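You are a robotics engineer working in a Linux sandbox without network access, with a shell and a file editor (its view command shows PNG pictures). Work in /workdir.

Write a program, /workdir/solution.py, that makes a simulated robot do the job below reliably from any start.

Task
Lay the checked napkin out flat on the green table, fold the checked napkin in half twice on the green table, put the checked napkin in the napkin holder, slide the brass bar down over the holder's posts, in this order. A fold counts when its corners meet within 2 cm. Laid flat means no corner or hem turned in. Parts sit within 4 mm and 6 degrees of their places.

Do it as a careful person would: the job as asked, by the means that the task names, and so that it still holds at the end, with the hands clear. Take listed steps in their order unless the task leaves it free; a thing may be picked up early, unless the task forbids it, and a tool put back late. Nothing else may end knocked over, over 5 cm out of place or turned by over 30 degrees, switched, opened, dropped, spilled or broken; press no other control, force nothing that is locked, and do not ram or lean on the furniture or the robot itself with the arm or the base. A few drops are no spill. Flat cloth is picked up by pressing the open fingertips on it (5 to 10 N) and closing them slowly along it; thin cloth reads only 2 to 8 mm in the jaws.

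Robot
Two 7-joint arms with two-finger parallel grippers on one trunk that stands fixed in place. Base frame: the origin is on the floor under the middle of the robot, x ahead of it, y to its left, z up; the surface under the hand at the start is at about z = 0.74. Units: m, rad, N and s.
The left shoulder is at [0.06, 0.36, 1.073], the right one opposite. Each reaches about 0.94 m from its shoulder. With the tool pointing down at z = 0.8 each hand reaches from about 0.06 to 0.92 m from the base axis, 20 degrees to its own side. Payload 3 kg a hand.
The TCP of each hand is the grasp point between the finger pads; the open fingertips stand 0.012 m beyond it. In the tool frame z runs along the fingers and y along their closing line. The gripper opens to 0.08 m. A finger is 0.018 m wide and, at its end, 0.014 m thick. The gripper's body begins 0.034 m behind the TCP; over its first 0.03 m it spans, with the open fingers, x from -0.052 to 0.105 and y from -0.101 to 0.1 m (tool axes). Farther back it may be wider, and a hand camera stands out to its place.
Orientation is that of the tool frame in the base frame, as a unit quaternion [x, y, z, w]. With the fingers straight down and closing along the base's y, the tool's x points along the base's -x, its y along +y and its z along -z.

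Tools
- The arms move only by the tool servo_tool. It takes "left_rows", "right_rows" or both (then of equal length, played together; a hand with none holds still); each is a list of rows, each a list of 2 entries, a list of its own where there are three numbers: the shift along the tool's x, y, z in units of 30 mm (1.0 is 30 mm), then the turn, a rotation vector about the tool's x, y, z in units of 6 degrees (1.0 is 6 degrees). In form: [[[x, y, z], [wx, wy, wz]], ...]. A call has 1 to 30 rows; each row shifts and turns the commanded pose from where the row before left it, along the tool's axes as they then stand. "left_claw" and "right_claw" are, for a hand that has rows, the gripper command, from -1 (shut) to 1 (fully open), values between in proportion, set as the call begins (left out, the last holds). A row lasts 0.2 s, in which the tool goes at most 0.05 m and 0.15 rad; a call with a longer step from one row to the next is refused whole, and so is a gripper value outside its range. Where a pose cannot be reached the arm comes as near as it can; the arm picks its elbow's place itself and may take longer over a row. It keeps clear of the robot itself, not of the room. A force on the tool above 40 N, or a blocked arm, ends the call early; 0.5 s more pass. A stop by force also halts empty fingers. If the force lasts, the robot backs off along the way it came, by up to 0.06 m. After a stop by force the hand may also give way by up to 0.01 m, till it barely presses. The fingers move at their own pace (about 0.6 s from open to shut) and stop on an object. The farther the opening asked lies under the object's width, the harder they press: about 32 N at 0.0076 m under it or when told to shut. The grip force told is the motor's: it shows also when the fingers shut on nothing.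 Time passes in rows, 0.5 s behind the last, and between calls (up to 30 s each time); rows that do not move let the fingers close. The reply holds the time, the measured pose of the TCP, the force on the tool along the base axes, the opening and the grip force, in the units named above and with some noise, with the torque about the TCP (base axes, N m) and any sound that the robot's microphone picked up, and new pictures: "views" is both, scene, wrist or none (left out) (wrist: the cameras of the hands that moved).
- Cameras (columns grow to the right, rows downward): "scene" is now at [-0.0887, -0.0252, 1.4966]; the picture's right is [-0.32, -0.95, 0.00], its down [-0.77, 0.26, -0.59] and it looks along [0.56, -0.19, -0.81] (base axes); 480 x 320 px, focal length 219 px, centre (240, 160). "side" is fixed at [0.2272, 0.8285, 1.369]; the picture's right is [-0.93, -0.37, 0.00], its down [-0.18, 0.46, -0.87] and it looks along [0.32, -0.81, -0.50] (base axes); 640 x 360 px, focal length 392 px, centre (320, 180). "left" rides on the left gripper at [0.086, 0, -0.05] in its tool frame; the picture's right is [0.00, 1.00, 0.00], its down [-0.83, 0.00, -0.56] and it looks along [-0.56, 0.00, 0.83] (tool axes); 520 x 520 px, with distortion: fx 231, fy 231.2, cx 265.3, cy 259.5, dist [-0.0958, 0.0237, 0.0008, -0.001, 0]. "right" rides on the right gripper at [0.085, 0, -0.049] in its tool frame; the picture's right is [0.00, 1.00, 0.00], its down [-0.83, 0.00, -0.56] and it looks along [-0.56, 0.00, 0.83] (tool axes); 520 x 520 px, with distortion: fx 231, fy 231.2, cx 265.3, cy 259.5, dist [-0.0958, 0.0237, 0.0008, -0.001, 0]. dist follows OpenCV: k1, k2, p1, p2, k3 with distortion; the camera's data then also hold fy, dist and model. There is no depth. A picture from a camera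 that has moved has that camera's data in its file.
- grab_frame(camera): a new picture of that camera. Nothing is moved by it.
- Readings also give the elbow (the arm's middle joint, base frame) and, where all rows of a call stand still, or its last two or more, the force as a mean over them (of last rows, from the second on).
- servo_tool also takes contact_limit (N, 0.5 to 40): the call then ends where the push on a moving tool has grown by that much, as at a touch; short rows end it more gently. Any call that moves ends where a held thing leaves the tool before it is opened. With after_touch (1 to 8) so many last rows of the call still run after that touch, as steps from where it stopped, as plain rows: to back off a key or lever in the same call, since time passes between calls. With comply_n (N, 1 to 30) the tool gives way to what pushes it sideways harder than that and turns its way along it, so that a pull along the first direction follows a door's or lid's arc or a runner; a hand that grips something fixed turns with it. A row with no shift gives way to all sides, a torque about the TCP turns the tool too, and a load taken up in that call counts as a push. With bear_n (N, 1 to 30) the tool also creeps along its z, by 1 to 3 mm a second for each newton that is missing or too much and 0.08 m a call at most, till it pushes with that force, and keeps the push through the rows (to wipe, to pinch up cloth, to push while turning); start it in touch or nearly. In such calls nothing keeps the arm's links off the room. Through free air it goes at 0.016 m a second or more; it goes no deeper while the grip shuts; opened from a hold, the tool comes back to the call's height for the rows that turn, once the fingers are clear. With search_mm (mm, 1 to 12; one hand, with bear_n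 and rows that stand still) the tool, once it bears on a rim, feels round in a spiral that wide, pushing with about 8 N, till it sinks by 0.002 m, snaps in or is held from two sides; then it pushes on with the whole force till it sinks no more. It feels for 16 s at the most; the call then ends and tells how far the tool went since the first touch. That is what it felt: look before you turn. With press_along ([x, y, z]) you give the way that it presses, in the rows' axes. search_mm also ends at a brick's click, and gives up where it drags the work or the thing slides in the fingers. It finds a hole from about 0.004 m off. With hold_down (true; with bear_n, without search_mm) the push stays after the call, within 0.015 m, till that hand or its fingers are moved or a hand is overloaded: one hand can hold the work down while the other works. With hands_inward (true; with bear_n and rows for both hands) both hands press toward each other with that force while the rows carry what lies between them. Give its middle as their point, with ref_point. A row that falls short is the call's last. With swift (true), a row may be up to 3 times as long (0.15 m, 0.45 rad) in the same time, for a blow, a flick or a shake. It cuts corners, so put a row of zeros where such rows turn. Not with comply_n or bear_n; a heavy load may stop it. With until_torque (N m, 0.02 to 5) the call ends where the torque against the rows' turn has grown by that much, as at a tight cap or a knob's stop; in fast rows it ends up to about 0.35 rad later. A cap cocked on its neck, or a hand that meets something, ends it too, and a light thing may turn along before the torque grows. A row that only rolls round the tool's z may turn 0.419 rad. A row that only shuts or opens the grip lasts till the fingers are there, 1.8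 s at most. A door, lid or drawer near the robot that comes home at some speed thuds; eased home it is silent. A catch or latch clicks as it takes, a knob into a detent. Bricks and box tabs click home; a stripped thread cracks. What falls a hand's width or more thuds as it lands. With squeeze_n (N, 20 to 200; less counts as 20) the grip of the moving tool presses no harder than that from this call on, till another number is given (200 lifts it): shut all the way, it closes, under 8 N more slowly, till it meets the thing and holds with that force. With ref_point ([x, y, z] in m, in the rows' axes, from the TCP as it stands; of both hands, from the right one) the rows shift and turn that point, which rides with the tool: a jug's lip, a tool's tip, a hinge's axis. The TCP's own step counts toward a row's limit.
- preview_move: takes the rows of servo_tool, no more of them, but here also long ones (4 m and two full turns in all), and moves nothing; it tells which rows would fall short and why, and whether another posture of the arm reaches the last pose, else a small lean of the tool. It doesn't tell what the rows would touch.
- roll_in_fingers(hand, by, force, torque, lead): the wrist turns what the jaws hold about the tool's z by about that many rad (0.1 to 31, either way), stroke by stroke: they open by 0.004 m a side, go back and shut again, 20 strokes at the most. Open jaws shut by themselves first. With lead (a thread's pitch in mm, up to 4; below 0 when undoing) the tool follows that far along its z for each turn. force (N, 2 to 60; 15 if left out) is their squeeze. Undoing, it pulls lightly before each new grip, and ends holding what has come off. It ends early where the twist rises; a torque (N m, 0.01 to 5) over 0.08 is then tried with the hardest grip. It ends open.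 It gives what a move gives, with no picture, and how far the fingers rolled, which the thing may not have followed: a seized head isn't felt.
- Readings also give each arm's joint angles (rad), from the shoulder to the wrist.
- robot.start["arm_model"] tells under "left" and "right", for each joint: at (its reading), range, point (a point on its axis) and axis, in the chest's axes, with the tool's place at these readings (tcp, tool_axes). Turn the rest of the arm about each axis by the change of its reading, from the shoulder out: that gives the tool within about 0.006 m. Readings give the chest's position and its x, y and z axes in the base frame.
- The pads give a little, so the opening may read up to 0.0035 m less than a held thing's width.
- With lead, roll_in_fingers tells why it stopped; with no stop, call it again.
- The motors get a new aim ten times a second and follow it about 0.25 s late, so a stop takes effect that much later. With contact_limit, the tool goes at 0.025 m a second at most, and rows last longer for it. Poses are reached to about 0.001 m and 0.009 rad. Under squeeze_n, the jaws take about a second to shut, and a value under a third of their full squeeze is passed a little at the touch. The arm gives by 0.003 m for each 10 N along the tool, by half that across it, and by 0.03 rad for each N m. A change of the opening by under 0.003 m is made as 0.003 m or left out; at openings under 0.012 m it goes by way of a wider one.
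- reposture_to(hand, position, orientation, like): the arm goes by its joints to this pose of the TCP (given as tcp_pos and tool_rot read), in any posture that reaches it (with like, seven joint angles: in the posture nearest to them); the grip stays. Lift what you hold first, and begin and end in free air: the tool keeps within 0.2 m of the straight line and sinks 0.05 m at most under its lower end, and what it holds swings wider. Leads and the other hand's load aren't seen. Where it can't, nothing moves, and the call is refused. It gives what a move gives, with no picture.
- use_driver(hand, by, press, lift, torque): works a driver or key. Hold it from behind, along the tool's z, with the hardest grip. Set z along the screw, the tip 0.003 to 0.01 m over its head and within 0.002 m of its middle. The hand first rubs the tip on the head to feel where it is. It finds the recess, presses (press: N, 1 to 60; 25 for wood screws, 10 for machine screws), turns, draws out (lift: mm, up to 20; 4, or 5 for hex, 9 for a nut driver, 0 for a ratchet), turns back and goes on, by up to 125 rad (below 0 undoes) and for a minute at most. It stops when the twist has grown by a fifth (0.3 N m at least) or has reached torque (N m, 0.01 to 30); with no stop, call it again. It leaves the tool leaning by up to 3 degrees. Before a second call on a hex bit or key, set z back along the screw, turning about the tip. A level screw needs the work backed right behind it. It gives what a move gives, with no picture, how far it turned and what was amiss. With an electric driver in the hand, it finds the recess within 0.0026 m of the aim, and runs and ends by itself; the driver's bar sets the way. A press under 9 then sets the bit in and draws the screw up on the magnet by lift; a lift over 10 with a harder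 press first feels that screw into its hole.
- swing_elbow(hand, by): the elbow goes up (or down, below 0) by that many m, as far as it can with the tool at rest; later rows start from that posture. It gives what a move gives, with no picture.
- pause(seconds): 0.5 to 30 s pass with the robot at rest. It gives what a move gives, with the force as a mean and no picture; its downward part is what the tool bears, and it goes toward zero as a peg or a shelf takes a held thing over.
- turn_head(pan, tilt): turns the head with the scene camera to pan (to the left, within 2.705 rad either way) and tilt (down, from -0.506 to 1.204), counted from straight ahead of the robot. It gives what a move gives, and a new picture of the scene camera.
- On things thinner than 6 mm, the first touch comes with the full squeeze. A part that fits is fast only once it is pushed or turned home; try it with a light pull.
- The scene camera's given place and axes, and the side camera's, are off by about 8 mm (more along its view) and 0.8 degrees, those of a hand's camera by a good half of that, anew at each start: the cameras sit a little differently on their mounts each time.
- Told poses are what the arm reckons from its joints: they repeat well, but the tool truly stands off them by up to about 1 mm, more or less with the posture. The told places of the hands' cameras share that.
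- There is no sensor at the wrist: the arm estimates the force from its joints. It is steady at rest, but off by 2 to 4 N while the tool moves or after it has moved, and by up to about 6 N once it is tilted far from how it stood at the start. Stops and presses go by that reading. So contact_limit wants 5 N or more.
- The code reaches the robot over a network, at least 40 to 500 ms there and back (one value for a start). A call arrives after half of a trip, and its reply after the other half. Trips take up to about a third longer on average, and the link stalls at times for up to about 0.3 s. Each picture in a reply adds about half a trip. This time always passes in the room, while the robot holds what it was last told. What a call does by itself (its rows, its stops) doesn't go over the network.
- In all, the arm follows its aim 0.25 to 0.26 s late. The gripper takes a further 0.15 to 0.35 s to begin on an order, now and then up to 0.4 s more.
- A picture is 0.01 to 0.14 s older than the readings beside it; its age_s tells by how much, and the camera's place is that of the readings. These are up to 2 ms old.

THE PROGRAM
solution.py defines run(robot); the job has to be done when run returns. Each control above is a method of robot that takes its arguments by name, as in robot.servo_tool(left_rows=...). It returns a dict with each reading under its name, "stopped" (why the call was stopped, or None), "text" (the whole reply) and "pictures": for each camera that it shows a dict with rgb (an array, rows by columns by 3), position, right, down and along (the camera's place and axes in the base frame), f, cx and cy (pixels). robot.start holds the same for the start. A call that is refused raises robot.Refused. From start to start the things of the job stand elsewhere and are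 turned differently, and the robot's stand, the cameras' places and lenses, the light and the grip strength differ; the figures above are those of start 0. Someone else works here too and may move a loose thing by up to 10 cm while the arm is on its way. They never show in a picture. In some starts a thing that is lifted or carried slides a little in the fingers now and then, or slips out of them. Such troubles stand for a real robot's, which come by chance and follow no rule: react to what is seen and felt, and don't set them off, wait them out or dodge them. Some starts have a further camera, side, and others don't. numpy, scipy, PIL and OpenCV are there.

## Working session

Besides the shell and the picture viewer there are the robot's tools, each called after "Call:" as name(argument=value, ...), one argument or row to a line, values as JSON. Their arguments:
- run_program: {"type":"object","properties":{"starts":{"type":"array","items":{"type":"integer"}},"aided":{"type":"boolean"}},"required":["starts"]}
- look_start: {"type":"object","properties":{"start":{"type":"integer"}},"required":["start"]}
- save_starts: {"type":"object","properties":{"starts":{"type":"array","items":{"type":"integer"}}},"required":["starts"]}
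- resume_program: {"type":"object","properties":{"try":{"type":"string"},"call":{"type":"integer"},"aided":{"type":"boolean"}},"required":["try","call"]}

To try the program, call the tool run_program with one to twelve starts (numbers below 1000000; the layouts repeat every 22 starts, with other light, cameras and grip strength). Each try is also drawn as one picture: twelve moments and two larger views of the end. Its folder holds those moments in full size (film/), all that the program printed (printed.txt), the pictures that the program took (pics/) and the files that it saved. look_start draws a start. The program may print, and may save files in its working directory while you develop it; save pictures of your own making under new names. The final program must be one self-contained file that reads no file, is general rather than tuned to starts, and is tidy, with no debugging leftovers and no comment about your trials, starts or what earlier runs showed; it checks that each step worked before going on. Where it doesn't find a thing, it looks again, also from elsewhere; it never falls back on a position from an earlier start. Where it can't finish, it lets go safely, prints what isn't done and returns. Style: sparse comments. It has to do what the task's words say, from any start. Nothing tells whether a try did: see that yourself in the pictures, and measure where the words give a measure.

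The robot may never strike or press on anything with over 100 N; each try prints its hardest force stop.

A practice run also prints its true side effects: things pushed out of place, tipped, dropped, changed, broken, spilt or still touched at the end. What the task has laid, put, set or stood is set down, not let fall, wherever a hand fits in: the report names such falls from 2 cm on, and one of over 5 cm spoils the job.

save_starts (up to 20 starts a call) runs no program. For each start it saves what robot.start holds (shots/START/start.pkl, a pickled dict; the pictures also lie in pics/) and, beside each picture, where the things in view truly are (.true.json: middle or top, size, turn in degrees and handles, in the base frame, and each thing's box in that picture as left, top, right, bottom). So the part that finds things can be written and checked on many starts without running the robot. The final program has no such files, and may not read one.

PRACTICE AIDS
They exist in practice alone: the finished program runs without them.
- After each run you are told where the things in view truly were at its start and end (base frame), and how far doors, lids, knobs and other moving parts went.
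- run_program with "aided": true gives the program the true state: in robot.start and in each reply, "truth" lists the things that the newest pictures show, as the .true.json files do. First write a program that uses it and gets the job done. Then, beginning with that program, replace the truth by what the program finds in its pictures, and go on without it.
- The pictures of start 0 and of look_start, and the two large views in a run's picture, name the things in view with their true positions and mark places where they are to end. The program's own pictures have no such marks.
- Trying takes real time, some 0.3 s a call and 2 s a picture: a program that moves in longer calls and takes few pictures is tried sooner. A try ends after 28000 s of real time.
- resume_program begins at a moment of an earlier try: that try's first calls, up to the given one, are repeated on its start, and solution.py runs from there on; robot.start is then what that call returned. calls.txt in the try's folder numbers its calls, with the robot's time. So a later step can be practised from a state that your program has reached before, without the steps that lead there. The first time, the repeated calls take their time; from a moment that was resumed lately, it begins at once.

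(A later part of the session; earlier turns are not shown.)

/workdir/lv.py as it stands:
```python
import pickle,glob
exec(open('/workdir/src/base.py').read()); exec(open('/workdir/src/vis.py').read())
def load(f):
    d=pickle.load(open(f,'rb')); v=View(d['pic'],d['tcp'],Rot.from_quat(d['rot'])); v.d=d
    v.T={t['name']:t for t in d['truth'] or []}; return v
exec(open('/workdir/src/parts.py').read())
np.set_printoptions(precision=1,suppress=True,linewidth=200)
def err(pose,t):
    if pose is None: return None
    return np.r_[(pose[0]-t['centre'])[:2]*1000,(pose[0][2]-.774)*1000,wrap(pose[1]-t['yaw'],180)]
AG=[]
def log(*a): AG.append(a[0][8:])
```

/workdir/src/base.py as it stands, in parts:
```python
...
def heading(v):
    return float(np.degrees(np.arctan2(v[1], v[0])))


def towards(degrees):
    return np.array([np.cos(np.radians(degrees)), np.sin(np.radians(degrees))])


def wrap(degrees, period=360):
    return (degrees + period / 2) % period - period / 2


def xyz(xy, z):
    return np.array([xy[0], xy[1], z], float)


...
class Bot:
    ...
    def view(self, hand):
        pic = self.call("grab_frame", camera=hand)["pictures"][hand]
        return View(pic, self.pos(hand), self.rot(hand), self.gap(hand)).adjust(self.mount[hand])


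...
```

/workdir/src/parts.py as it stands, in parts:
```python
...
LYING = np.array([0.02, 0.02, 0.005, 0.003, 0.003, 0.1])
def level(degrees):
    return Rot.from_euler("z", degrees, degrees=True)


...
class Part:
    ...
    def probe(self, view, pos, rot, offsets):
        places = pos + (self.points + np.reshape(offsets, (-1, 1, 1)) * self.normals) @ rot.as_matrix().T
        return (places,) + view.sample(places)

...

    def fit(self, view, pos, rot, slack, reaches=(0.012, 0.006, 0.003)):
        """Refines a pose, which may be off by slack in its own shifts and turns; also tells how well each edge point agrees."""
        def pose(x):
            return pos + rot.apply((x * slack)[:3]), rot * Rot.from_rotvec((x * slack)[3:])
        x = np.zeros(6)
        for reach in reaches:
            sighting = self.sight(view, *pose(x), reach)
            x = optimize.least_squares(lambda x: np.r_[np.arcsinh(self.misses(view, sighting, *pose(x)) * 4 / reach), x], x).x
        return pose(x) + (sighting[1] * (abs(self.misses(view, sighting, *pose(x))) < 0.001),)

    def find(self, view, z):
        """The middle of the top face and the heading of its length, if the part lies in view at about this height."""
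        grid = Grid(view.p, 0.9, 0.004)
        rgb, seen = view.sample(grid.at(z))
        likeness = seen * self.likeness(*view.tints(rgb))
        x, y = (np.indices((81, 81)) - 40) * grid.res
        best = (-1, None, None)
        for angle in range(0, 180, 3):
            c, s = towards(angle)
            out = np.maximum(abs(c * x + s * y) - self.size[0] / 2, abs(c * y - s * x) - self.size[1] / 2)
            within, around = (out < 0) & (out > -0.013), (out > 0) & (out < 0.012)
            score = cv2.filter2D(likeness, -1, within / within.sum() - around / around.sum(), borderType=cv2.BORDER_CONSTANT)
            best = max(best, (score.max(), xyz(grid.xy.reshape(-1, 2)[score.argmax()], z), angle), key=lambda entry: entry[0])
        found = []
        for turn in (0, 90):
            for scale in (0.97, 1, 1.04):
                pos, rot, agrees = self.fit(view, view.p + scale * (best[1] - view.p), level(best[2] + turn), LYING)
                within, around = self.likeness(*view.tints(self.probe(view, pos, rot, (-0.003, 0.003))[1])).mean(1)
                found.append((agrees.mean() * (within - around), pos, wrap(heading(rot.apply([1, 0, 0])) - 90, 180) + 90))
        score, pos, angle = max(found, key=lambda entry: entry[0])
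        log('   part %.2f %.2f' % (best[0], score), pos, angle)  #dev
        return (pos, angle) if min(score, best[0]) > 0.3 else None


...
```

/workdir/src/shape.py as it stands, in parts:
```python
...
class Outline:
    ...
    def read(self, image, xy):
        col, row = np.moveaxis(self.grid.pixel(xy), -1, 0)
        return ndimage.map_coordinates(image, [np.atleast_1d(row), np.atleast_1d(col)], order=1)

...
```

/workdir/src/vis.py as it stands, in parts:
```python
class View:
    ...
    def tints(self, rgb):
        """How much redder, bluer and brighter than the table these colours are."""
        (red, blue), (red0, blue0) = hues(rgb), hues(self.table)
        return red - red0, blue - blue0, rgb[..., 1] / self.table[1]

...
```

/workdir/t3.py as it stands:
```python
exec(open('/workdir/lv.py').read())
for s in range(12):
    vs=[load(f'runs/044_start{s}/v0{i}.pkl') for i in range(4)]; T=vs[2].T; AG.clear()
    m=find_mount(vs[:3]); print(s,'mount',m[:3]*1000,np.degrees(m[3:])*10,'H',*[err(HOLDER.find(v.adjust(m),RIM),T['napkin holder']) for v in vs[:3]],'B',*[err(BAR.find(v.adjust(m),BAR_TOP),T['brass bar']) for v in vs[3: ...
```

View /workdir/v/a.png

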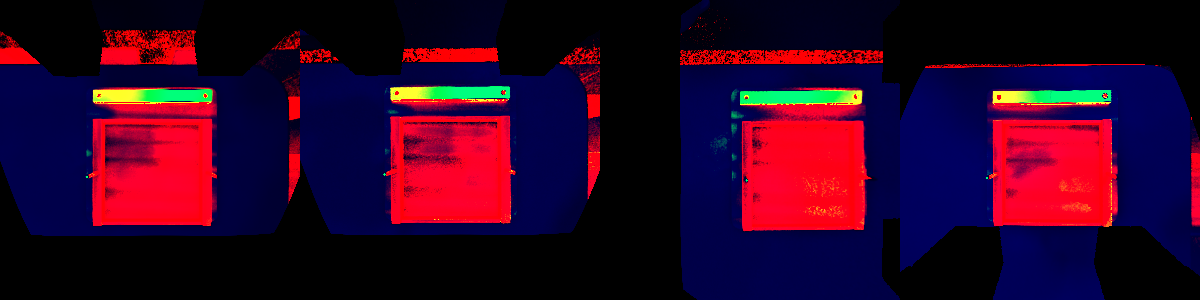

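```bash
cd /workdir && python3 - <<'EOF'
s=open('src/parts.py').read()
i=s.index('        x, y = (np.indices((81, 81))'); k=s.index('        score, pos, angle = max(found')
s=s[:i]+'''        guesses, found = [], []
        for scale in (0.95, 0.975, 1, 1.03):
            x, y = (np.indices((81, 81)) - 40) * grid.res / scale
            for angle in range(0, 180, 3):
                c, s = towards(angle)
                out = np.maximum(abs(c * x + s * y) - self.size[0] / 2, abs(c * y - s * x) - self.size[1] / 2)
                within, around = (out < 0) & (out > -0.01), (out > 0) & (out < 0.01)
                score = cv2.filter2D(likeness, -1, within / within.sum() - around / around.sum(), borderType=cv2.BORDER_CONSTANT)
                guesses.append((score.max(), view.p + (xyz(grid.xy.reshape(-1, 2)[score.argmax()], z) - view.p) / scale, angle))
        for _, pos, angle in sorted(guesses, key=lambda guess: -guess[0])[:5]:
            pos, rot, agrees = self.fit(view, pos, level(angle), LYING)
            within, around = self.likeness(*view.tints(self.probe(view, pos, rot, (-0.003, 0.003))[1])).mean(1)
            found.append((agrees.mean() * (within - around), pos, wrap(heading(rot.apply([1, 0, 0])) - 90, 180) + 90))
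'''+s[k:]
s=s.replace("% (best[0], score)","% (max(g[0] for g in guesses), score)").replace("if min(score, best[0]) > 0.3","if score > 0.35").replace("reaches=(0.012, 0.006, 0.003)","reaches=(0.008, 0.004, 0.002)")
open('src/parts.py','w').write(s)
EOF
time python3 t3.py
```

```text
0 mount [  3.4   0.1 -11.5] [-1.2  1.5  0.1] H [-1.2  0.7 -0.2 -0. ] [-1.   0.3 -0.1 -0. ] [-1.2  0.5  0.2  0. ] B [ -0.7   0.7 -10.    0. ] 0.63 0.74 0.69
1 mount [ 0.1 -1.1 -4.3] [-4.6  1.7  1.8] H [-0.9  0.3  0.1  0.2] [-0.9  0.1  0.4  0.2] [-0.8  0.3 -0.3  0.3] B [ -1.6   0.6 -10.6   0.3] 0.69 0.71 0.71
2 mount [ 2.6  0.6 -3.4] [-2.   3.   0.5] H [-0.6  1.1 -0.1 -0.5] [-0.5  0.9  0.2 -0.4] [-0.7  0.8 -0.1 -0.5] B [ -0.4   1.6 -10.3  -0.4] 0.67 0.76 0.76
3 mount [ -0.9  -3.9 -11.4] [1.3 2.4 1.3] H [-1.8  0.3 -0.1  0.3] [-1.8  0.2  0.7  0.3] [-1.7  0.2 -0.3  0.4] B [ -1.5   0.5 -10.2   0.5] 0.71 0.79 0.79
4 mount [ -2.   -3.  -12.3] [-4.   2.1 -1.5] H [ 0.3 -1.   0.1 -0.4] [ 0.7 -1.1  0.3 -0.4] [ 0.4 -1.1 -0.2 -0.3] B [  0.8  -0.6 -10.3  -0.6] 0.67 0.72 0.72
5 mount [ 1.4 -4.  -8.8] [-0.3  3.6  1.3] H [-0.7  0.8 -0.2  0.4] [-0.7  0.5  0.5  0.4] [-0.6  0.6 -0.1  0.4] B [  0.    0.5 -10.3   0.4] 0.60 0.62 0.62
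6 mount [-4.  -0.3  0.3] [ 2.   6.  -1.6] H [-0.9 -1.  -0.1  0.1] [-0.5 -1.1  0.6 -0. ] [-0.9 -0.9  0.1  0. ] B [ -0.4  -0.5 -10.2   0.3] 0.68 0.77 0.77
7 mount [-1.1 -1.8 -1.3] [-2.3  2.5  0.3] H [-0.5 -1.2 -0.1 -0.6] [-0.2 -1.5  0.4 -0.6] [-0.3 -1.2  0.  -0.6] B [ -0.5  -0.2 -10.2  -0.1] 0.69 0.80 0.80
8 mount [ 5.1 -0.3 -3.8] [-0.5  0.7  2.1] H [ 0.7  0.5 -0.1  0.4] [0.7 0.3 0.6 0.4] [ 0.7  0.2 -0.2  0.4] B [  0.8   0.1 -10.8   0.4] 0.62 0.72 0.71
9 mount [ -2.3   2.7 -11.5] [-0.6 -4.3 -1. ] H [-1.5  1.  -0.3  0.2] [-1.5  0.6  0.3  0.2] [-1.5  0.6  0.3  0.2] B [-0.5  0.2 -9.7  0.3] 0.69 0.78 0.76
10 mount [-3.8 -0.4 -6.9] [-0.9  0.   0.5] H [-0.9  0.8 -0.1  0.3] [-0.7  0.3  0.5  0.2] [-0.7  0.8 -0.1  0.3] B [ -0.9   0.6 -10.2   0.1] 0.71 0.74 0.74
11 mount [-0.6 -1.6  7.5] [ 0.   6.  -1.6] H [-0.   0.3 -0.1  0. ] [ 0.5  0.3  0.4 -0.1] [ 0.   0.3 -0.  -0. ] B [  0.6   0.2 -10.    0. ] 0.67 0.70 0.70
real	0m56.292s
user	0m56.081s
sys	0m0.143s
```

```bash
cd /workdir && awk '/def trail/,/def pairs/' runs/020_start0/solution.py; cat seq.py; grep -n "def fold\b\|def fold(" -A16 runs/029_start2/solution.py | tail -20 | cut -c1-220; tail -16 runs/029_start2/solution.py | cut -c1-220
```

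```text
    def trail(self, shape, tips):
        """Lifts the napkin by one tip and lays it down with its lowest corner trailing toward the left hand."""
        bot = self.bot
        options = []
        for tip in tips:
            grip = self.single_grip(shape, tip["at"] + 0.045 * tip["inward"], heading(tip["inward"]))
            if grip:
                cramped = max(0.45 - norm(grip[0] - SHOULDER["right"]), 0)
                options.append((tip["score"] + 3 * norm(tip["at"] - shape.centre) - 0.5 * self.doubt(grip[0]) - 3 * cramped, grip, tip))
        _, grip, tip = max(options, key=lambda option: option[0])
        draw(shape, tips, 'trail', [grip[0]])
        way = towards(-65)
        tail = self.holder + [-0.08, -0.225]
        if not self.pinch({"right": grip}):
            return
        rot = tool(25)
        bot.move({"right": [(bot.pos("right") + 0.2 * UP, None), (xyz(tail - 0.12 * way, self.table_z + 0.47), rot)]})
        bot.move({"right": [(xyz(tail + s * way, self.table_z + z), rot)
                            for s, z in ((0.01, 0.37), (0.26, 0.09), (0.35, 0.03), (0.39, 0.017))]}, step=0.035); st(bot, 'trail')
        self.released, self.trailing = [(bot.pos("right")[:2], tip["score"])], None
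        self.let_go(["right"], away=way)
        self.last_seen = tail + 0.2 * way

    def pairs(self, shape, tips):
import sys,glob,re,os
for d in sorted(glob.glob('/workdir/runs/'+sys.argv[1]+'*'),key=lambda d:int(d.split('start')[-1])):
    L=open(d+'/log.txt').read(); op=re.findall(r'K call (\d+) real (\d+) .*\]\] ([\d.]+) top',L)
    acts=[re.sub(r'[-\d.]+$','',os.path.basename(f)[4:-4]) for f in sorted(glob.glob(d+'/d[0-9]*.png'))]
    print(d.split('/')[-1][9:].ljust(3),' '.join('%s>%s'%(o[2][1:] if float(o[2])<1 else '1.',a[:5]) for o,a in zip(op,acts+['']*9)),'|real',op[-1][1],'prev',L.count('PREVIEW'),'!!',len(re.findall('!!(?!.*by as much)',L)),'TB' if 'Traceback' in open(d+'/printed.txt').read() else '')
1000:def fold(j,grips,press,opening):
1001-    b=j.bot; u,w,across=towards(j.angle),towards(j.angle-90),j.angle-90
1002-    log('=== FOLD',j.reachable(grips))
1003-    if not j.pinch(grips,opening,press): return False
1004-    top=j.near+.04*w+.40*u
1005-    chord=heading(b.pos('right')-b.pos('left'))
1006-    j.carry([(grips['left'][0],.17,chord),(top,.17,across)],step=.03); st(b,'hang'); snap(b,HANDS,'hang'); gaps(b)
1007-    j.carry([(top-s*u,z,across) for s,z in ((.025,.135),(.11,.05),(.16,.022),(.2,.01))],step=.02); st(b,'laid')
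1008-    release(j,-u)
1009-    j.last_seen=top-.14*u+.4*(grips['right'][0]-grips['left'][0])
1010-    return True
1011-def turn_strip(j,sh):
1012-    b=j.bot; u,w=towards(j.angle),towards(j.angle-90)
1013-    c=j.corners(sh); along=unit(c[1]-c[0]); inward=towards(heading(along)+90)
1014-    xy=sh.inside((c[0]+c[1])/2-.03*inward,inward,.012)
1015-    yaw=heading(inward); rot=tool(yaw+(180 if 0 else 0))
1016-    goal=j.near+.27*u+(.012+.02)*w; spin=wrap(j.angle-90-yaw)
    sh=see(j,'fold2'); stow(j,sh)
def run(robot):
    j=setup(robot); b=j.bot; track(j); SNAP[1]=False
    u,w,across=towards(j.angle),towards(j.angle-90),j.angle-90
    sh=see(j,'pre')
    c=j.corners(sh); l,r=(c[0]+c[3])/2,(c[1]+c[2])/2; along=unit(r-l)
    grips=j.double_grip(None,[l+.035*along,r-.035*along],slack=(0,))
    j.pinch(grips,.045,8); SNAP[1]=True
    top=j.near+.055*w+.42*u
    chord=heading(b.pos('right')-b.pos('left'))
    j.carry([(grips['left'][0],.19,chord),(top,.19,across)],step=.03); st(b,'hang'); b.call('pause',seconds=1); gaps(b,'hang',1); snap(b,HANDS,'hang')
    for s,z in ((.03,.155),(.09,.11),(.17,.06),(.22,.035),(.25,.022),(.27,.012)):
        j.carry([(top-s*u,z,across)],step=.02); gaps(b,'lay %.3f'%z,1); snap(b,HANDS,'%.3f'%z)
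    b.still(HANDS,3,**claws(HANDS,.04)); gaps(b,'open',1)
    b.move({h:(b.pos(h)+.05*UP,None) for h in HANDS},step=.02); gaps(b,'up',1); snap(b,HANDS,'up'); j.part()
    sh=see(j,'fold1')
```

```bash
cd /workdir; ls; ls src; wc -l src/*.py; cat mk.sh; cat src/base.py
```

```text
__pycache__
dev.py
ed.py
fake.py
feat.pkl
last.sh
lastn.sh
locks
lv.py
mk.sh
mo.py
mont.py
mounts44.npy
pics
pin.py
q.sh
queue.txt
rep.sh
runs
seq.py
sheet.py
shots
solution.py
src
src_011
src_016
src_021
start0
sum.py
surv.pkl
t1.py
t10.py
t2.py
t3.py
t4.py
t5.py
t6.py
t7.py
t8.py
t9.py
v
base.py
bench.py
e1.py
e10.py
e11.py
e12.py
e13.py
e14.py
e15.py
e16.py
e17.py
e18.py
e19.py
e2.py
e20.py
e3.py
e4.py
e5.py
e6.py
e7.py
e8.py
e9.py
hands.py
job.py
parts.py
shape.py
vis.py
xlib.py
  147 src/base.py
   25 src/bench.py
   21 src/e1.py
   38 src/e10.py
   31 src/e11.py
   22 src/e12.py
   20 src/e13.py
   41 src/e14.py
   51 src/e15.py
   97 src/e16.py
    4 src/e17.py
  143 src/e18.py
   45 src/e19.py
   27 src/e2.py
   28 src/e20.py
   44 src/e3.py
   36 src/e4.py
    2 src/e5.py
   11 src/e6.py
   24 src/e7.py
   15 src/e8.py
   11 src/e9.py
   43 src/hands.py
  470 src/job.py
   95 src/parts.py
  104 src/shape.py
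  113 src/vis.py
   46 src/xlib.py
 1754 total
cd /workdir; cat src/base.py src/vis.py src/shape.py src/hands.py src/xlib.py src/job.py $(for n in "$@"; do echo src/$n.py; done) > solution.py; python3 -m py_compile solution.py; date
import numpy as np
import cv2
from scipy import ndimage, optimize
from scipy.spatial.transform import Rotation as Rot

TABLE = 0.74
HANDS = ("left", "right")
SHOULDER = {"left": np.array([0.06, 0.36]), "right": np.array([0.06, -0.36])}
WRIST_MIDDLE = {"left": -45.0, "right": 45.0}
DOWN = Rot.from_quat([0, 1, 0, 0])
UP = np.array([0, 0, 1.0])


def unit(v):
    return np.asarray(v, float) / max(np.linalg.norm(v), 1e-9)


def norm(v):
    return float(np.linalg.norm(v))


def heading(v):
    return float(np.degrees(np.arctan2(v[1], v[0])))


def towards(degrees):
    return np.array([np.cos(np.radians(degrees)), np.sin(np.radians(degrees))])


def wrap(degrees, period=360):
    return (degrees + period / 2) % period - period / 2


def xyz(xy, z):
    return np.array([xy[0], xy[1], z], float)


def tool(yaw=0.0, lean=(0, 0)):
    """Fingers down and turned by yaw, then their tips leant along the level vector lean (degrees)."""
    return Rot.from_rotvec([lean[1], -lean[0], 0], degrees=True) * Rot.from_euler("z", yaw, degrees=True) * DOWN


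def yaw_lean(rot):
    z = rot.apply(UP)
    lean = unit(z[:2]) * np.degrees(np.arccos(np.clip(-z[2], -1, 1)))
    upright = Rot.from_rotvec([-lean[1], lean[0], 0], degrees=True) * rot
    return heading(-upright.apply([1, 0, 0])), lean


def wrist_yaw(hand, xy, yaw):
    """The value of yaw, modulo 360, that lies within the last joint's travel at this place."""
    middle = heading(xy[:2] - SHOULDER[hand]) + WRIST_MIDDLE[hand]
    return middle + wrap(yaw - middle)


class Bot:
    def __init__(self, robot):
        self.robot = robot
        self.s = dict(robot.start)
        self.mount = {hand: np.zeros(6) for hand in HANDS}

    def call(self, name, **args):
        reply = getattr(self.robot, name)(**args)
        self.s.update(reply)
        return reply

    def pos(self, hand):
        return np.array(self.s[hand + "_tcp_pos"], float)

    def rot(self, hand):
        return Rot.from_quat(self.s[hand + "_tool_rot"])

    def gap(self, hand):
        return self.s[hand + "_finger_gap"]

    def force(self, hand):
        return np.array(self.s[hand + "_contact_force"], float)

    def rows(self, hand, poses, scale=1):
        p, r = self.pos(hand), self.rot(hand)
        rows = []
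        for q, s in poses:
            shift, turn = r.inv().apply(q - p), (r.inv() * s).as_rotvec()
            shift *= min(1, 0.0495 * scale / max(norm(shift), 1e-9))
            turn *= min(1, 0.148 * scale / max(norm(turn), 1e-9))
            rows.append([(shift / 0.03).tolist(), (turn / np.radians(6)).tolist()])
            p, r = p + r.apply(shift), r * Rot.from_rotvec(turn)
        return rows

    def paths(self, goals, step, turn):
        """Poses, equally many for each hand, through its list of (position, rotation), where None keeps what was."""
        legs = {}
        for hand, way in goals.items():
            p, r = self.pos(hand), self.rot(hand)
            legs[hand] = []
            for q, s in way if isinstance(way, list) else [way]:
                q, s = p if q is None else np.array(q, float), r if s is None else s
                (yaw0, lean0), (yaw1, lean1) = yaw_lean(r), yaw_lean(s)
                spin = wrist_yaw(hand, q, yaw1) - wrist_yaw(hand, p, yaw0)
                legs[hand].append((np.r_[p, yaw0, lean0], np.r_[q - p, spin, lean1 - lean0]))
                p, r = q, s
        paths = {hand: [] for hand in goals}
        for leg in zip(*legs.values()):
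            n = int(np.ceil(max(max(norm(d[:3]) / step, norm(d[3:]) / turn, 1) for _, d in leg)))
            for hand, (a, d) in zip(goals, leg):
                paths[hand] += [(v[:3], tool(v[3], v[4:])) for v in a + np.outer(np.arange(1, n + 1) / n, d)]
        return paths

    def move(self, goals, step=0.045, turn=8.0, **args):
        """Tells whether all hands arrived."""
        paths = self.paths(goals, step, turn)
        for i in range(0, max(map(len, paths.values())), 30):
            reply = self.call("servo_tool", **{h + "_rows": self.rows(h, p[i:i + 30]) for h, p in paths.items()}, **args)
            if reply["stopped"] or any(norm(self.pos(h) - p[i:i + 30][-1][0]) > 0.015 for h, p in paths.items()):
                return False
        return True

    def can(self, goals):
        """Tells, without moving, whether all hands would arrive."""
        rows = {hand + "_rows": self.rows(hand, path[:30], 20) for hand, path in self.paths(goals, 0.15, 30).items()}
        try:
            reply = self.robot.preview_move(**rows)
        except self.robot.Refused:
            return False
        if "fall short" in reply["text"]: log('   PREVIEW', reply["text"][:200])
        return "fall short" not in reply["text"]

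    def reposture(self, hand, p, rot):
        """Goes to this pose by the joints, with the elbow up."""
        out, sense = heading(p[:2] - SHOULDER[hand]), 1 if hand == "right" else -1
        like = np.radians([sense * out, 0, 0, 115, 0, 65, sense * (out - wrist_yaw(hand, p, yaw_lean(rot)[0]))])
        try:
            self.call("reposture_to", hand=hand, position=list(p), orientation=rot.as_quat().tolist(), like=like.tolist())
        except self.robot.Refused:
            return False
        return True

    def still(self, hands, n=1, **args):
        return self.call("servo_tool", **{h + "_rows": [[[0, 0, 0], [0, 0, 0]]] * n for h in hands}, **args)

    def view(self, hand):
        pic = self.call("grab_frame", camera=hand)["pictures"][hand]
        return View(pic, self.pos(hand), self.rot(hand), self.gap(hand)).adjust(self.mount[hand])


def claws(hands, opening):
    return {hand + "_claw": float(np.clip(opening / 0.04 - 1, -1, 1)) for hand in hands}
```

```bash
cd /workdir; cat src/vis.py src/shape.py src/hands.py
```

```text
class View:
    """A picture with its camera's place; 'blind' marks the pixels that the own gripper hides."""

    def __init__(self, pic, tcp=None, rot=None, gap=0.08):
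        self.rgb = np.array(pic["rgb"], np.float32)
        self.told = np.array(pic["position"], float), Rot.from_matrix(np.array([pic["right"], pic["down"], pic["along"]], float).T)
        self.adjust(np.zeros(6))
        self.K = np.array([[pic["f"], 0, pic["cx"]], [0, pic.get("fy", pic["f"]), pic["cy"]], [0, 0, 1.0]])
        self.dist = np.array(pic.get("dist", np.zeros(5)), float)
        self.blind = np.zeros(self.rgb.shape[:2], np.uint8)
        if tcp is not None:
            g = gap / 2
            parts = [[(x, s * y, z) for x in (-0.016, 0.016) for y, z in shape] for s in (-1, 1) for shape in (
                [(g - 0.008, 0.018), (g + 0.02, 0.018), (g - 0.008, -0.02), (g + 0.028, -0.02)],
                [(g - 0.002, -0.01), (g + 0.026, -0.005), (g + 0.005, -0.05), (g + 0.05, -0.05)])]
            for part in parts:
                uv = self.project(tcp + rot.apply(part))[0]
                cv2.fillConvexPoly(self.blind, cv2.convexHull(uv.round().astype(np.int32)), 1)
            self.blind[int(self.project(tcp + rot.apply([0.02, 0, -0.025]))[0][1]):] = 1
        smooth = cv2.blur(self.rgb, (5, 5))
        green = is_green(smooth) & (self.blind == 0)
        self.table = np.median(smooth[green], axis=0) if green.sum() > 500 else np.array([120.0, 145.0, 112.0])

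    def tints(self, rgb):
        """How much redder, bluer and brighter than the table these colours are."""
        (red, blue), (red0, blue0) = hues(rgb), hues(self.table)
        return red - red0, blue - blue0, rgb[..., 1] / self.table[1]

    def adjust(self, mount):
        """Puts the camera off its told place by a shift and a turn in its own axes."""
        p, rot = self.told
        self.p, self.R = p + rot.apply(mount[:3]), (rot * Rot.from_rotvec(mount[3:])).as_matrix()
        return self

    def project(self, points):
        c = (np.asarray(points) - self.p) @ self.R
        z = np.maximum(c[..., 2], 1e-4)
        x, y = c[..., 0] / z, c[..., 1] / z
        r2 = np.minimum(x * x + y * y, 4.0)
        k1, k2, p1, p2, k3 = self.dist
        k = 1 + r2 * (k1 + r2 * (k2 + r2 * k3))
        u = x * k + 2 * p1 * x * y + p2 * (r2 + 2 * x * x)
        v = y * k + 2 * p2 * x * y + p1 * (r2 + 2 * y * y)
        uv = np.stack([self.K[0, 0] * u + self.K[0, 2], self.K[1, 1] * v + self.K[1, 2]], -1)
        return np.clip(uv, -2000, 2000), (c[..., 2] > 0.005) & (r2 < 4.0)

    def sample(self, points):
        uv, ahead = self.project(points)
        uv = uv.astype(np.float32)
        rgb = cv2.remap(self.rgb, uv, None, cv2.INTER_LINEAR)
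        blind = cv2.remap(self.blind, uv, None, cv2.INTER_NEAREST, borderMode=cv2.BORDER_CONSTANT, borderValue=1)
        return rgb, ahead & (blind == 0)


class Grid:
    """A level raster; rows run along x and columns along y."""

    def __init__(self, centre, size, res):
        self.res = res
        self.shape = tuple(int(s / res) for s in np.broadcast_to(size, 2))
        self.origin = np.array(centre[:2], float) - res * (np.array(self.shape) - 1) / 2
        self.xy = self.origin + res * np.stack(np.indices(self.shape), -1)

    def at(self, z):
        return np.dstack([self.xy, np.full(self.shape, z)])

    def world(self, col_row):
        return self.origin + self.res * np.asarray(col_row, float)[..., ::-1]

    def pixel(self, xy):
        return ((np.asarray(xy)[..., :2] - self.origin) / self.res)[..., ::-1]


def disc(radius):
    return cv2.getStructuringElement(cv2.MORPH_ELLIPSE, (2 * int(radius) + 1,) * 2)


def grow(mask, radius):
    return cv2.dilate(mask.astype(np.uint8), disc(radius)) > 0


def shrink(mask, radius):
    return cv2.erode(mask.astype(np.uint8), disc(radius)) > 0


def hues(rgb):
    rgb = np.asarray(rgb, np.float32) + 3
    return np.log(rgb[..., 0] / rgb[..., 1]), np.log(rgb[..., 2] / rgb[..., 1])


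def is_green(rgb):
    red, blue = hues(rgb)
    return (red < -0.06) & (blue < -0.02) & (rgb[..., 1] > 30)


def cloth_mask(view, grid, z):
    """The napkin's silhouette on a level raster, and the cells of the raster that the view covers."""
    rgb, seen = view.sample(grid.at(z))
    red, blue, _ = view.tints(cv2.GaussianBlur(rgb, (0, 0), 0.0008 / grid.res))
    checks = seen & (red > 0.65) & (blue > 0.1 - 0.2 * red) & (rgb[..., 0] > 30)
    checks = grow(shrink(checks, 0.002 / grid.res + 0.5), 0.002 / grid.res + 0.5)
    wood = cv2.blur(blue, (5, 5)) < -0.12 - 0.1 * red
    near = grow(checks, 0.03 / grid.res)
    body = shrink(grow(checks, 0.02 / grid.res), 0.02 / grid.res)
    mask = seen & near & ((red > 0.14) | (body & (rgb[..., 0] > 245))) & (body | ~wood)
    mask = shrink(grow(shrink(mask, 1), 4), 3)
    labels, n = ndimage.label(mask)
    if not (checks & mask).any():
        return np.zeros_like(mask), seen
    best = np.argmax(np.bincount(labels[checks & mask]))
    return ndimage.binary_fill_holes(labels == best), seen


SIDE = 0.33
BITE = 0.06


class Outline:
    """The napkin's silhouette as a closed line (anticlockwise, 2 mm steps), with the run of its checks."""

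    def __init__(self, view, centre, z, size=(0.7, 0.9)):
        self.grid = grid = Grid(centre, size, 0.0015)
        self.mask, seen = cloth_mask(view, grid, z)
        self.area = self.mask.sum() * grid.res ** 2
        self.found = self.area > 0.002
        if not self.found:
            return
        seen[[0, -1]] = seen[:, [0, -1]] = False
        self.whole = not (grow(self.mask, 2) & ~seen).any()
        self.centre = grid.xy[self.mask].mean(0)
        self.rgb = view.sample(grid.at(z))[0]
        line = max(cv2.findContours(self.mask.astype(np.uint8), cv2.RETR_EXTERNAL, cv2.CHAIN_APPROX_NONE)[0], key=len)
        line = ndimage.gaussian_filter1d(grid.world(line[:, 0]), 1.0, axis=0, mode="wrap")
        if cross(line, np.roll(line, -1, 0)).sum() < 0:
            line = line[::-1]
        line = np.vstack([line, line[:1]])
        run = np.r_[0, np.cumsum(np.linalg.norm(np.diff(line, axis=0), axis=1))]
        self.line = np.stack([np.interp(np.arange(0, run[-1], 0.002), run, c) for c in line.T], 1)
        self.depth = (ndimage.distance_transform_edt(self.mask) - ndimage.distance_transform_edt(~self.mask)) * grid.res
        self.stripes = np.sqrt(np.maximum(view.tints(self.rgb)[0] - 0.15, 0))
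        xx, xy, yy = (ndimage.gaussian_filter(self.stripes, 2, order=order) for order in ((2, 0), (1, 1), (0, 2)))
        weave = (xx - yy + 2j * xy) ** 2 * (self.depth > 0.007)
        self.weave = ndimage.gaussian_filter(weave, 7) / (ndimage.gaussian_filter(np.abs(weave), 7) + 1e-12)

    def read(self, image, xy):
        col, row = np.moveaxis(self.grid.pixel(xy), -1, 0)
        return ndimage.map_coordinates(image, [np.atleast_1d(row), np.atleast_1d(col)], order=1)

    def askew(self, xy, direction):
        """The angle between a direction and the checks at these places, in degrees."""
        return abs(wrap(np.degrees(np.angle(self.read(self.weave, xy).mean())) / 4 - heading(direction), 90))

    def tips(self):
        """The convex vertices; 'score' tells how much each looks like one of the napkin's own corners."""
        line, n = self.line, len(self.line)
        back, ahead = np.roll(line, 11, 0) - line, np.roll(line, -11, 0) - line
        angle = np.degrees(np.arctan2(cross(ahead, back), (ahead * back).sum(1))) % 360
        tips = []
        for i in np.flatnonzero((angle <= ndimage.minimum_filter1d(angle, 19, mode="wrap")) & (angle < 158)):
            arms = [line[(i + s * np.arange(3, 19)) % n] for s in (1, -1)]
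            (p, a, bend_a), (q, b, bend_b) = fit_line(arms[0]), fit_line(arms[1])
            opening = np.degrees(np.arctan2(cross(a, b), a @ b)) % 360
            at = p + a * cross(q - p, b) / cross(a, b) if 40 < opening < 140 else line[i]
            blunt = norm(at - line[i])
            at = at if blunt < 0.008 else line[i]
            inward = towards(heading(a) + opening / 2)
            skew = np.hypot(self.askew(at + 0.025 * a + 0.012 * inward, a), self.askew(at + 0.025 * b + 0.012 * inward, b))
            cost = ((opening - 90) / 20) ** 2 + (skew / 20) ** 2 + (blunt / 0.009) ** 2 + ((bend_a + bend_b) / 0.005) ** 2
            tips.append(dict(at=at, index=i, ahead=a, back=b, inward=inward, opening=opening, score=np.exp(-cost)))
        return tips

    def hems(self, tips):
        """Pairs of tips with the cloth to the left of their chord, and the log odds that one whole hem joins them."""
        line, n, cells = self.line, len(self.line), self.grid.xy[self.mask]
        tangent = (np.roll(line, -6, 0) - np.roll(line, 6, 0)) @ [1, 1j]
        tangent /= np.abs(tangent) + 1e-9
        along_checks = (self.read(self.weave, line + 0.014 * np.c_[-tangent.imag, tangent.real]) / tangent ** 4).real
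        bulk = [np.sum(np.linalg.norm(cells - tip["at"], axis=1) < 0.06) * self.grid.res ** 2 / (np.pi * 0.03 ** 2) for tip in tips]
        for a, bulk_a in zip(tips, bulk):
            for b, bulk_b in zip(tips, bulk):
                arc = (a["index"] + np.arange((b["index"] - a["index"]) % n)) % n
                along = unit(b["at"] - a["at"])
                if 0.19 < norm(b["at"] - a["at"]) < 0.42 and np.mean(cross(cells - a["at"], along) > 0) < 0.35:
                    bulge = max(cross(line[arc] - a["at"], along).max(), 0)
                    yield a, b, (1.1 + 1.7 * (a["score"] + b["score"]) - 1.45 * (bulk_a + bulk_b) - 19 * bulge
                                 - 14 * abs(0.002 * len(arc) - SIDE) + 1.8 * along_checks[arc[8:-8]].mean())

    def bite(self, target, closing):
        """The place near the target where both open fingertips stand well on the cloth."""
        shifts = np.mgrid[-0.04:0.041:0.002, -0.04:0.041:0.002].reshape(2, -1).T
        cost = np.linalg.norm(shifts, axis=1)
        for side in (-1, 1):
            cost += 1.5 * np.maximum(0.008 - self.read(self.depth, target + shifts + side * (BITE / 2 + 0.005) * towards(closing)), 0)
        return target + shifts[cost.argmin()]

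    def inside(self, start, way, depth):
        """The first place on a ray that lies this deep within the outline."""
        ray = start + np.outer(np.arange(0, 0.15, 0.001), way)
        return ray[np.argmax(self.read(self.depth, ray) >= depth)]

    def box(self):
        """The corners of the smallest rectangle round the outline, anticlockwise."""
        corners = cv2.boxPoints(cv2.minAreaRect((self.line * 1000).astype(np.float32))).astype(float) / 1000
        return corners if cross(corners[1] - corners[0], corners[2] - corners[1]) > 0 else corners[::-1]


def cross(a, b):
    return a[..., 0] * b[..., 1] - a[..., 1] * b[..., 0]


def fit_line(points):
    middle = points.mean(0)
    along = np.linalg.svd(points - middle, full_matrices=False)[2][0]
    along = along if along @ (points[-1] - points[0]) > 0 else -along
    return middle, along, np.std(cross(points - middle, along))


def reach_lean(hand, p):
    """How far the fingers must lean outward (or, below 0, inward) for the wrist to stay within the arm's span."""
    r = norm(p[:2] - SHOULDER[hand])
    for degrees in sorted(range(-30, 51), key=abs):
        s, c = np.sin(np.radians(degrees)), np.cos(np.radians(degrees))
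        if 0.245 < np.hypot(r - 0.207 * s - 0.088 * c, p[2] + 0.207 * c - 0.088 * s - 1.073) < 0.688:
            return degrees
    return None


def comfortable(hand, p, yaw):
    """The yaw nearest to this one that leaves the last joint some room at p."""
    middle = heading(p[:2] - SHOULDER[hand]) + WRIST_MIDDLE[hand]
    return middle + float(np.clip(wrap(yaw - middle), -138, 138))


def either_way(hand, p, closing):
    """Of the two yaws that close the jaws along this heading, the one that is easier on the wrist."""
    middle = heading(p[:2] - SHOULDER[hand]) + WRIST_MIDDLE[hand]
    return middle + wrap(closing - 90 - middle, 180)


def stance(hand, p, yaw, partner=None):
    """The rotation at p with this yaw, leaning about the closing line for reach, and toward a partner hand's place."""
    out = unit(p[:2] - SHOULDER[hand])
    lean = reach_lean(hand, p)
    lean = 45 if lean is None else lean
    share = out @ towards(yaw)
    if abs(share) < 0.6 and lean:
        return tool(yaw, out * lean)
    lean = np.clip(lean / share, -45, 45) if lean else 0
    if partner is not None:
        sense = np.sign((partner[:2] - p[:2]) @ towards(yaw))
        lean = lean if sense * lean < 0 else sense * max(sense * lean, 14)
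    return tool(yaw, towards(yaw) * lean)


def tip_at(xy, z, rot):
    """The TCP's place when the middle of the fingertips' lowest edge is at this place."""
    along, side = rot.apply(UP), rot.apply([1, 0, 0])
    return xyz(xy, z) - 0.012 * along + UP * 0.009 * abs(side[2])
```

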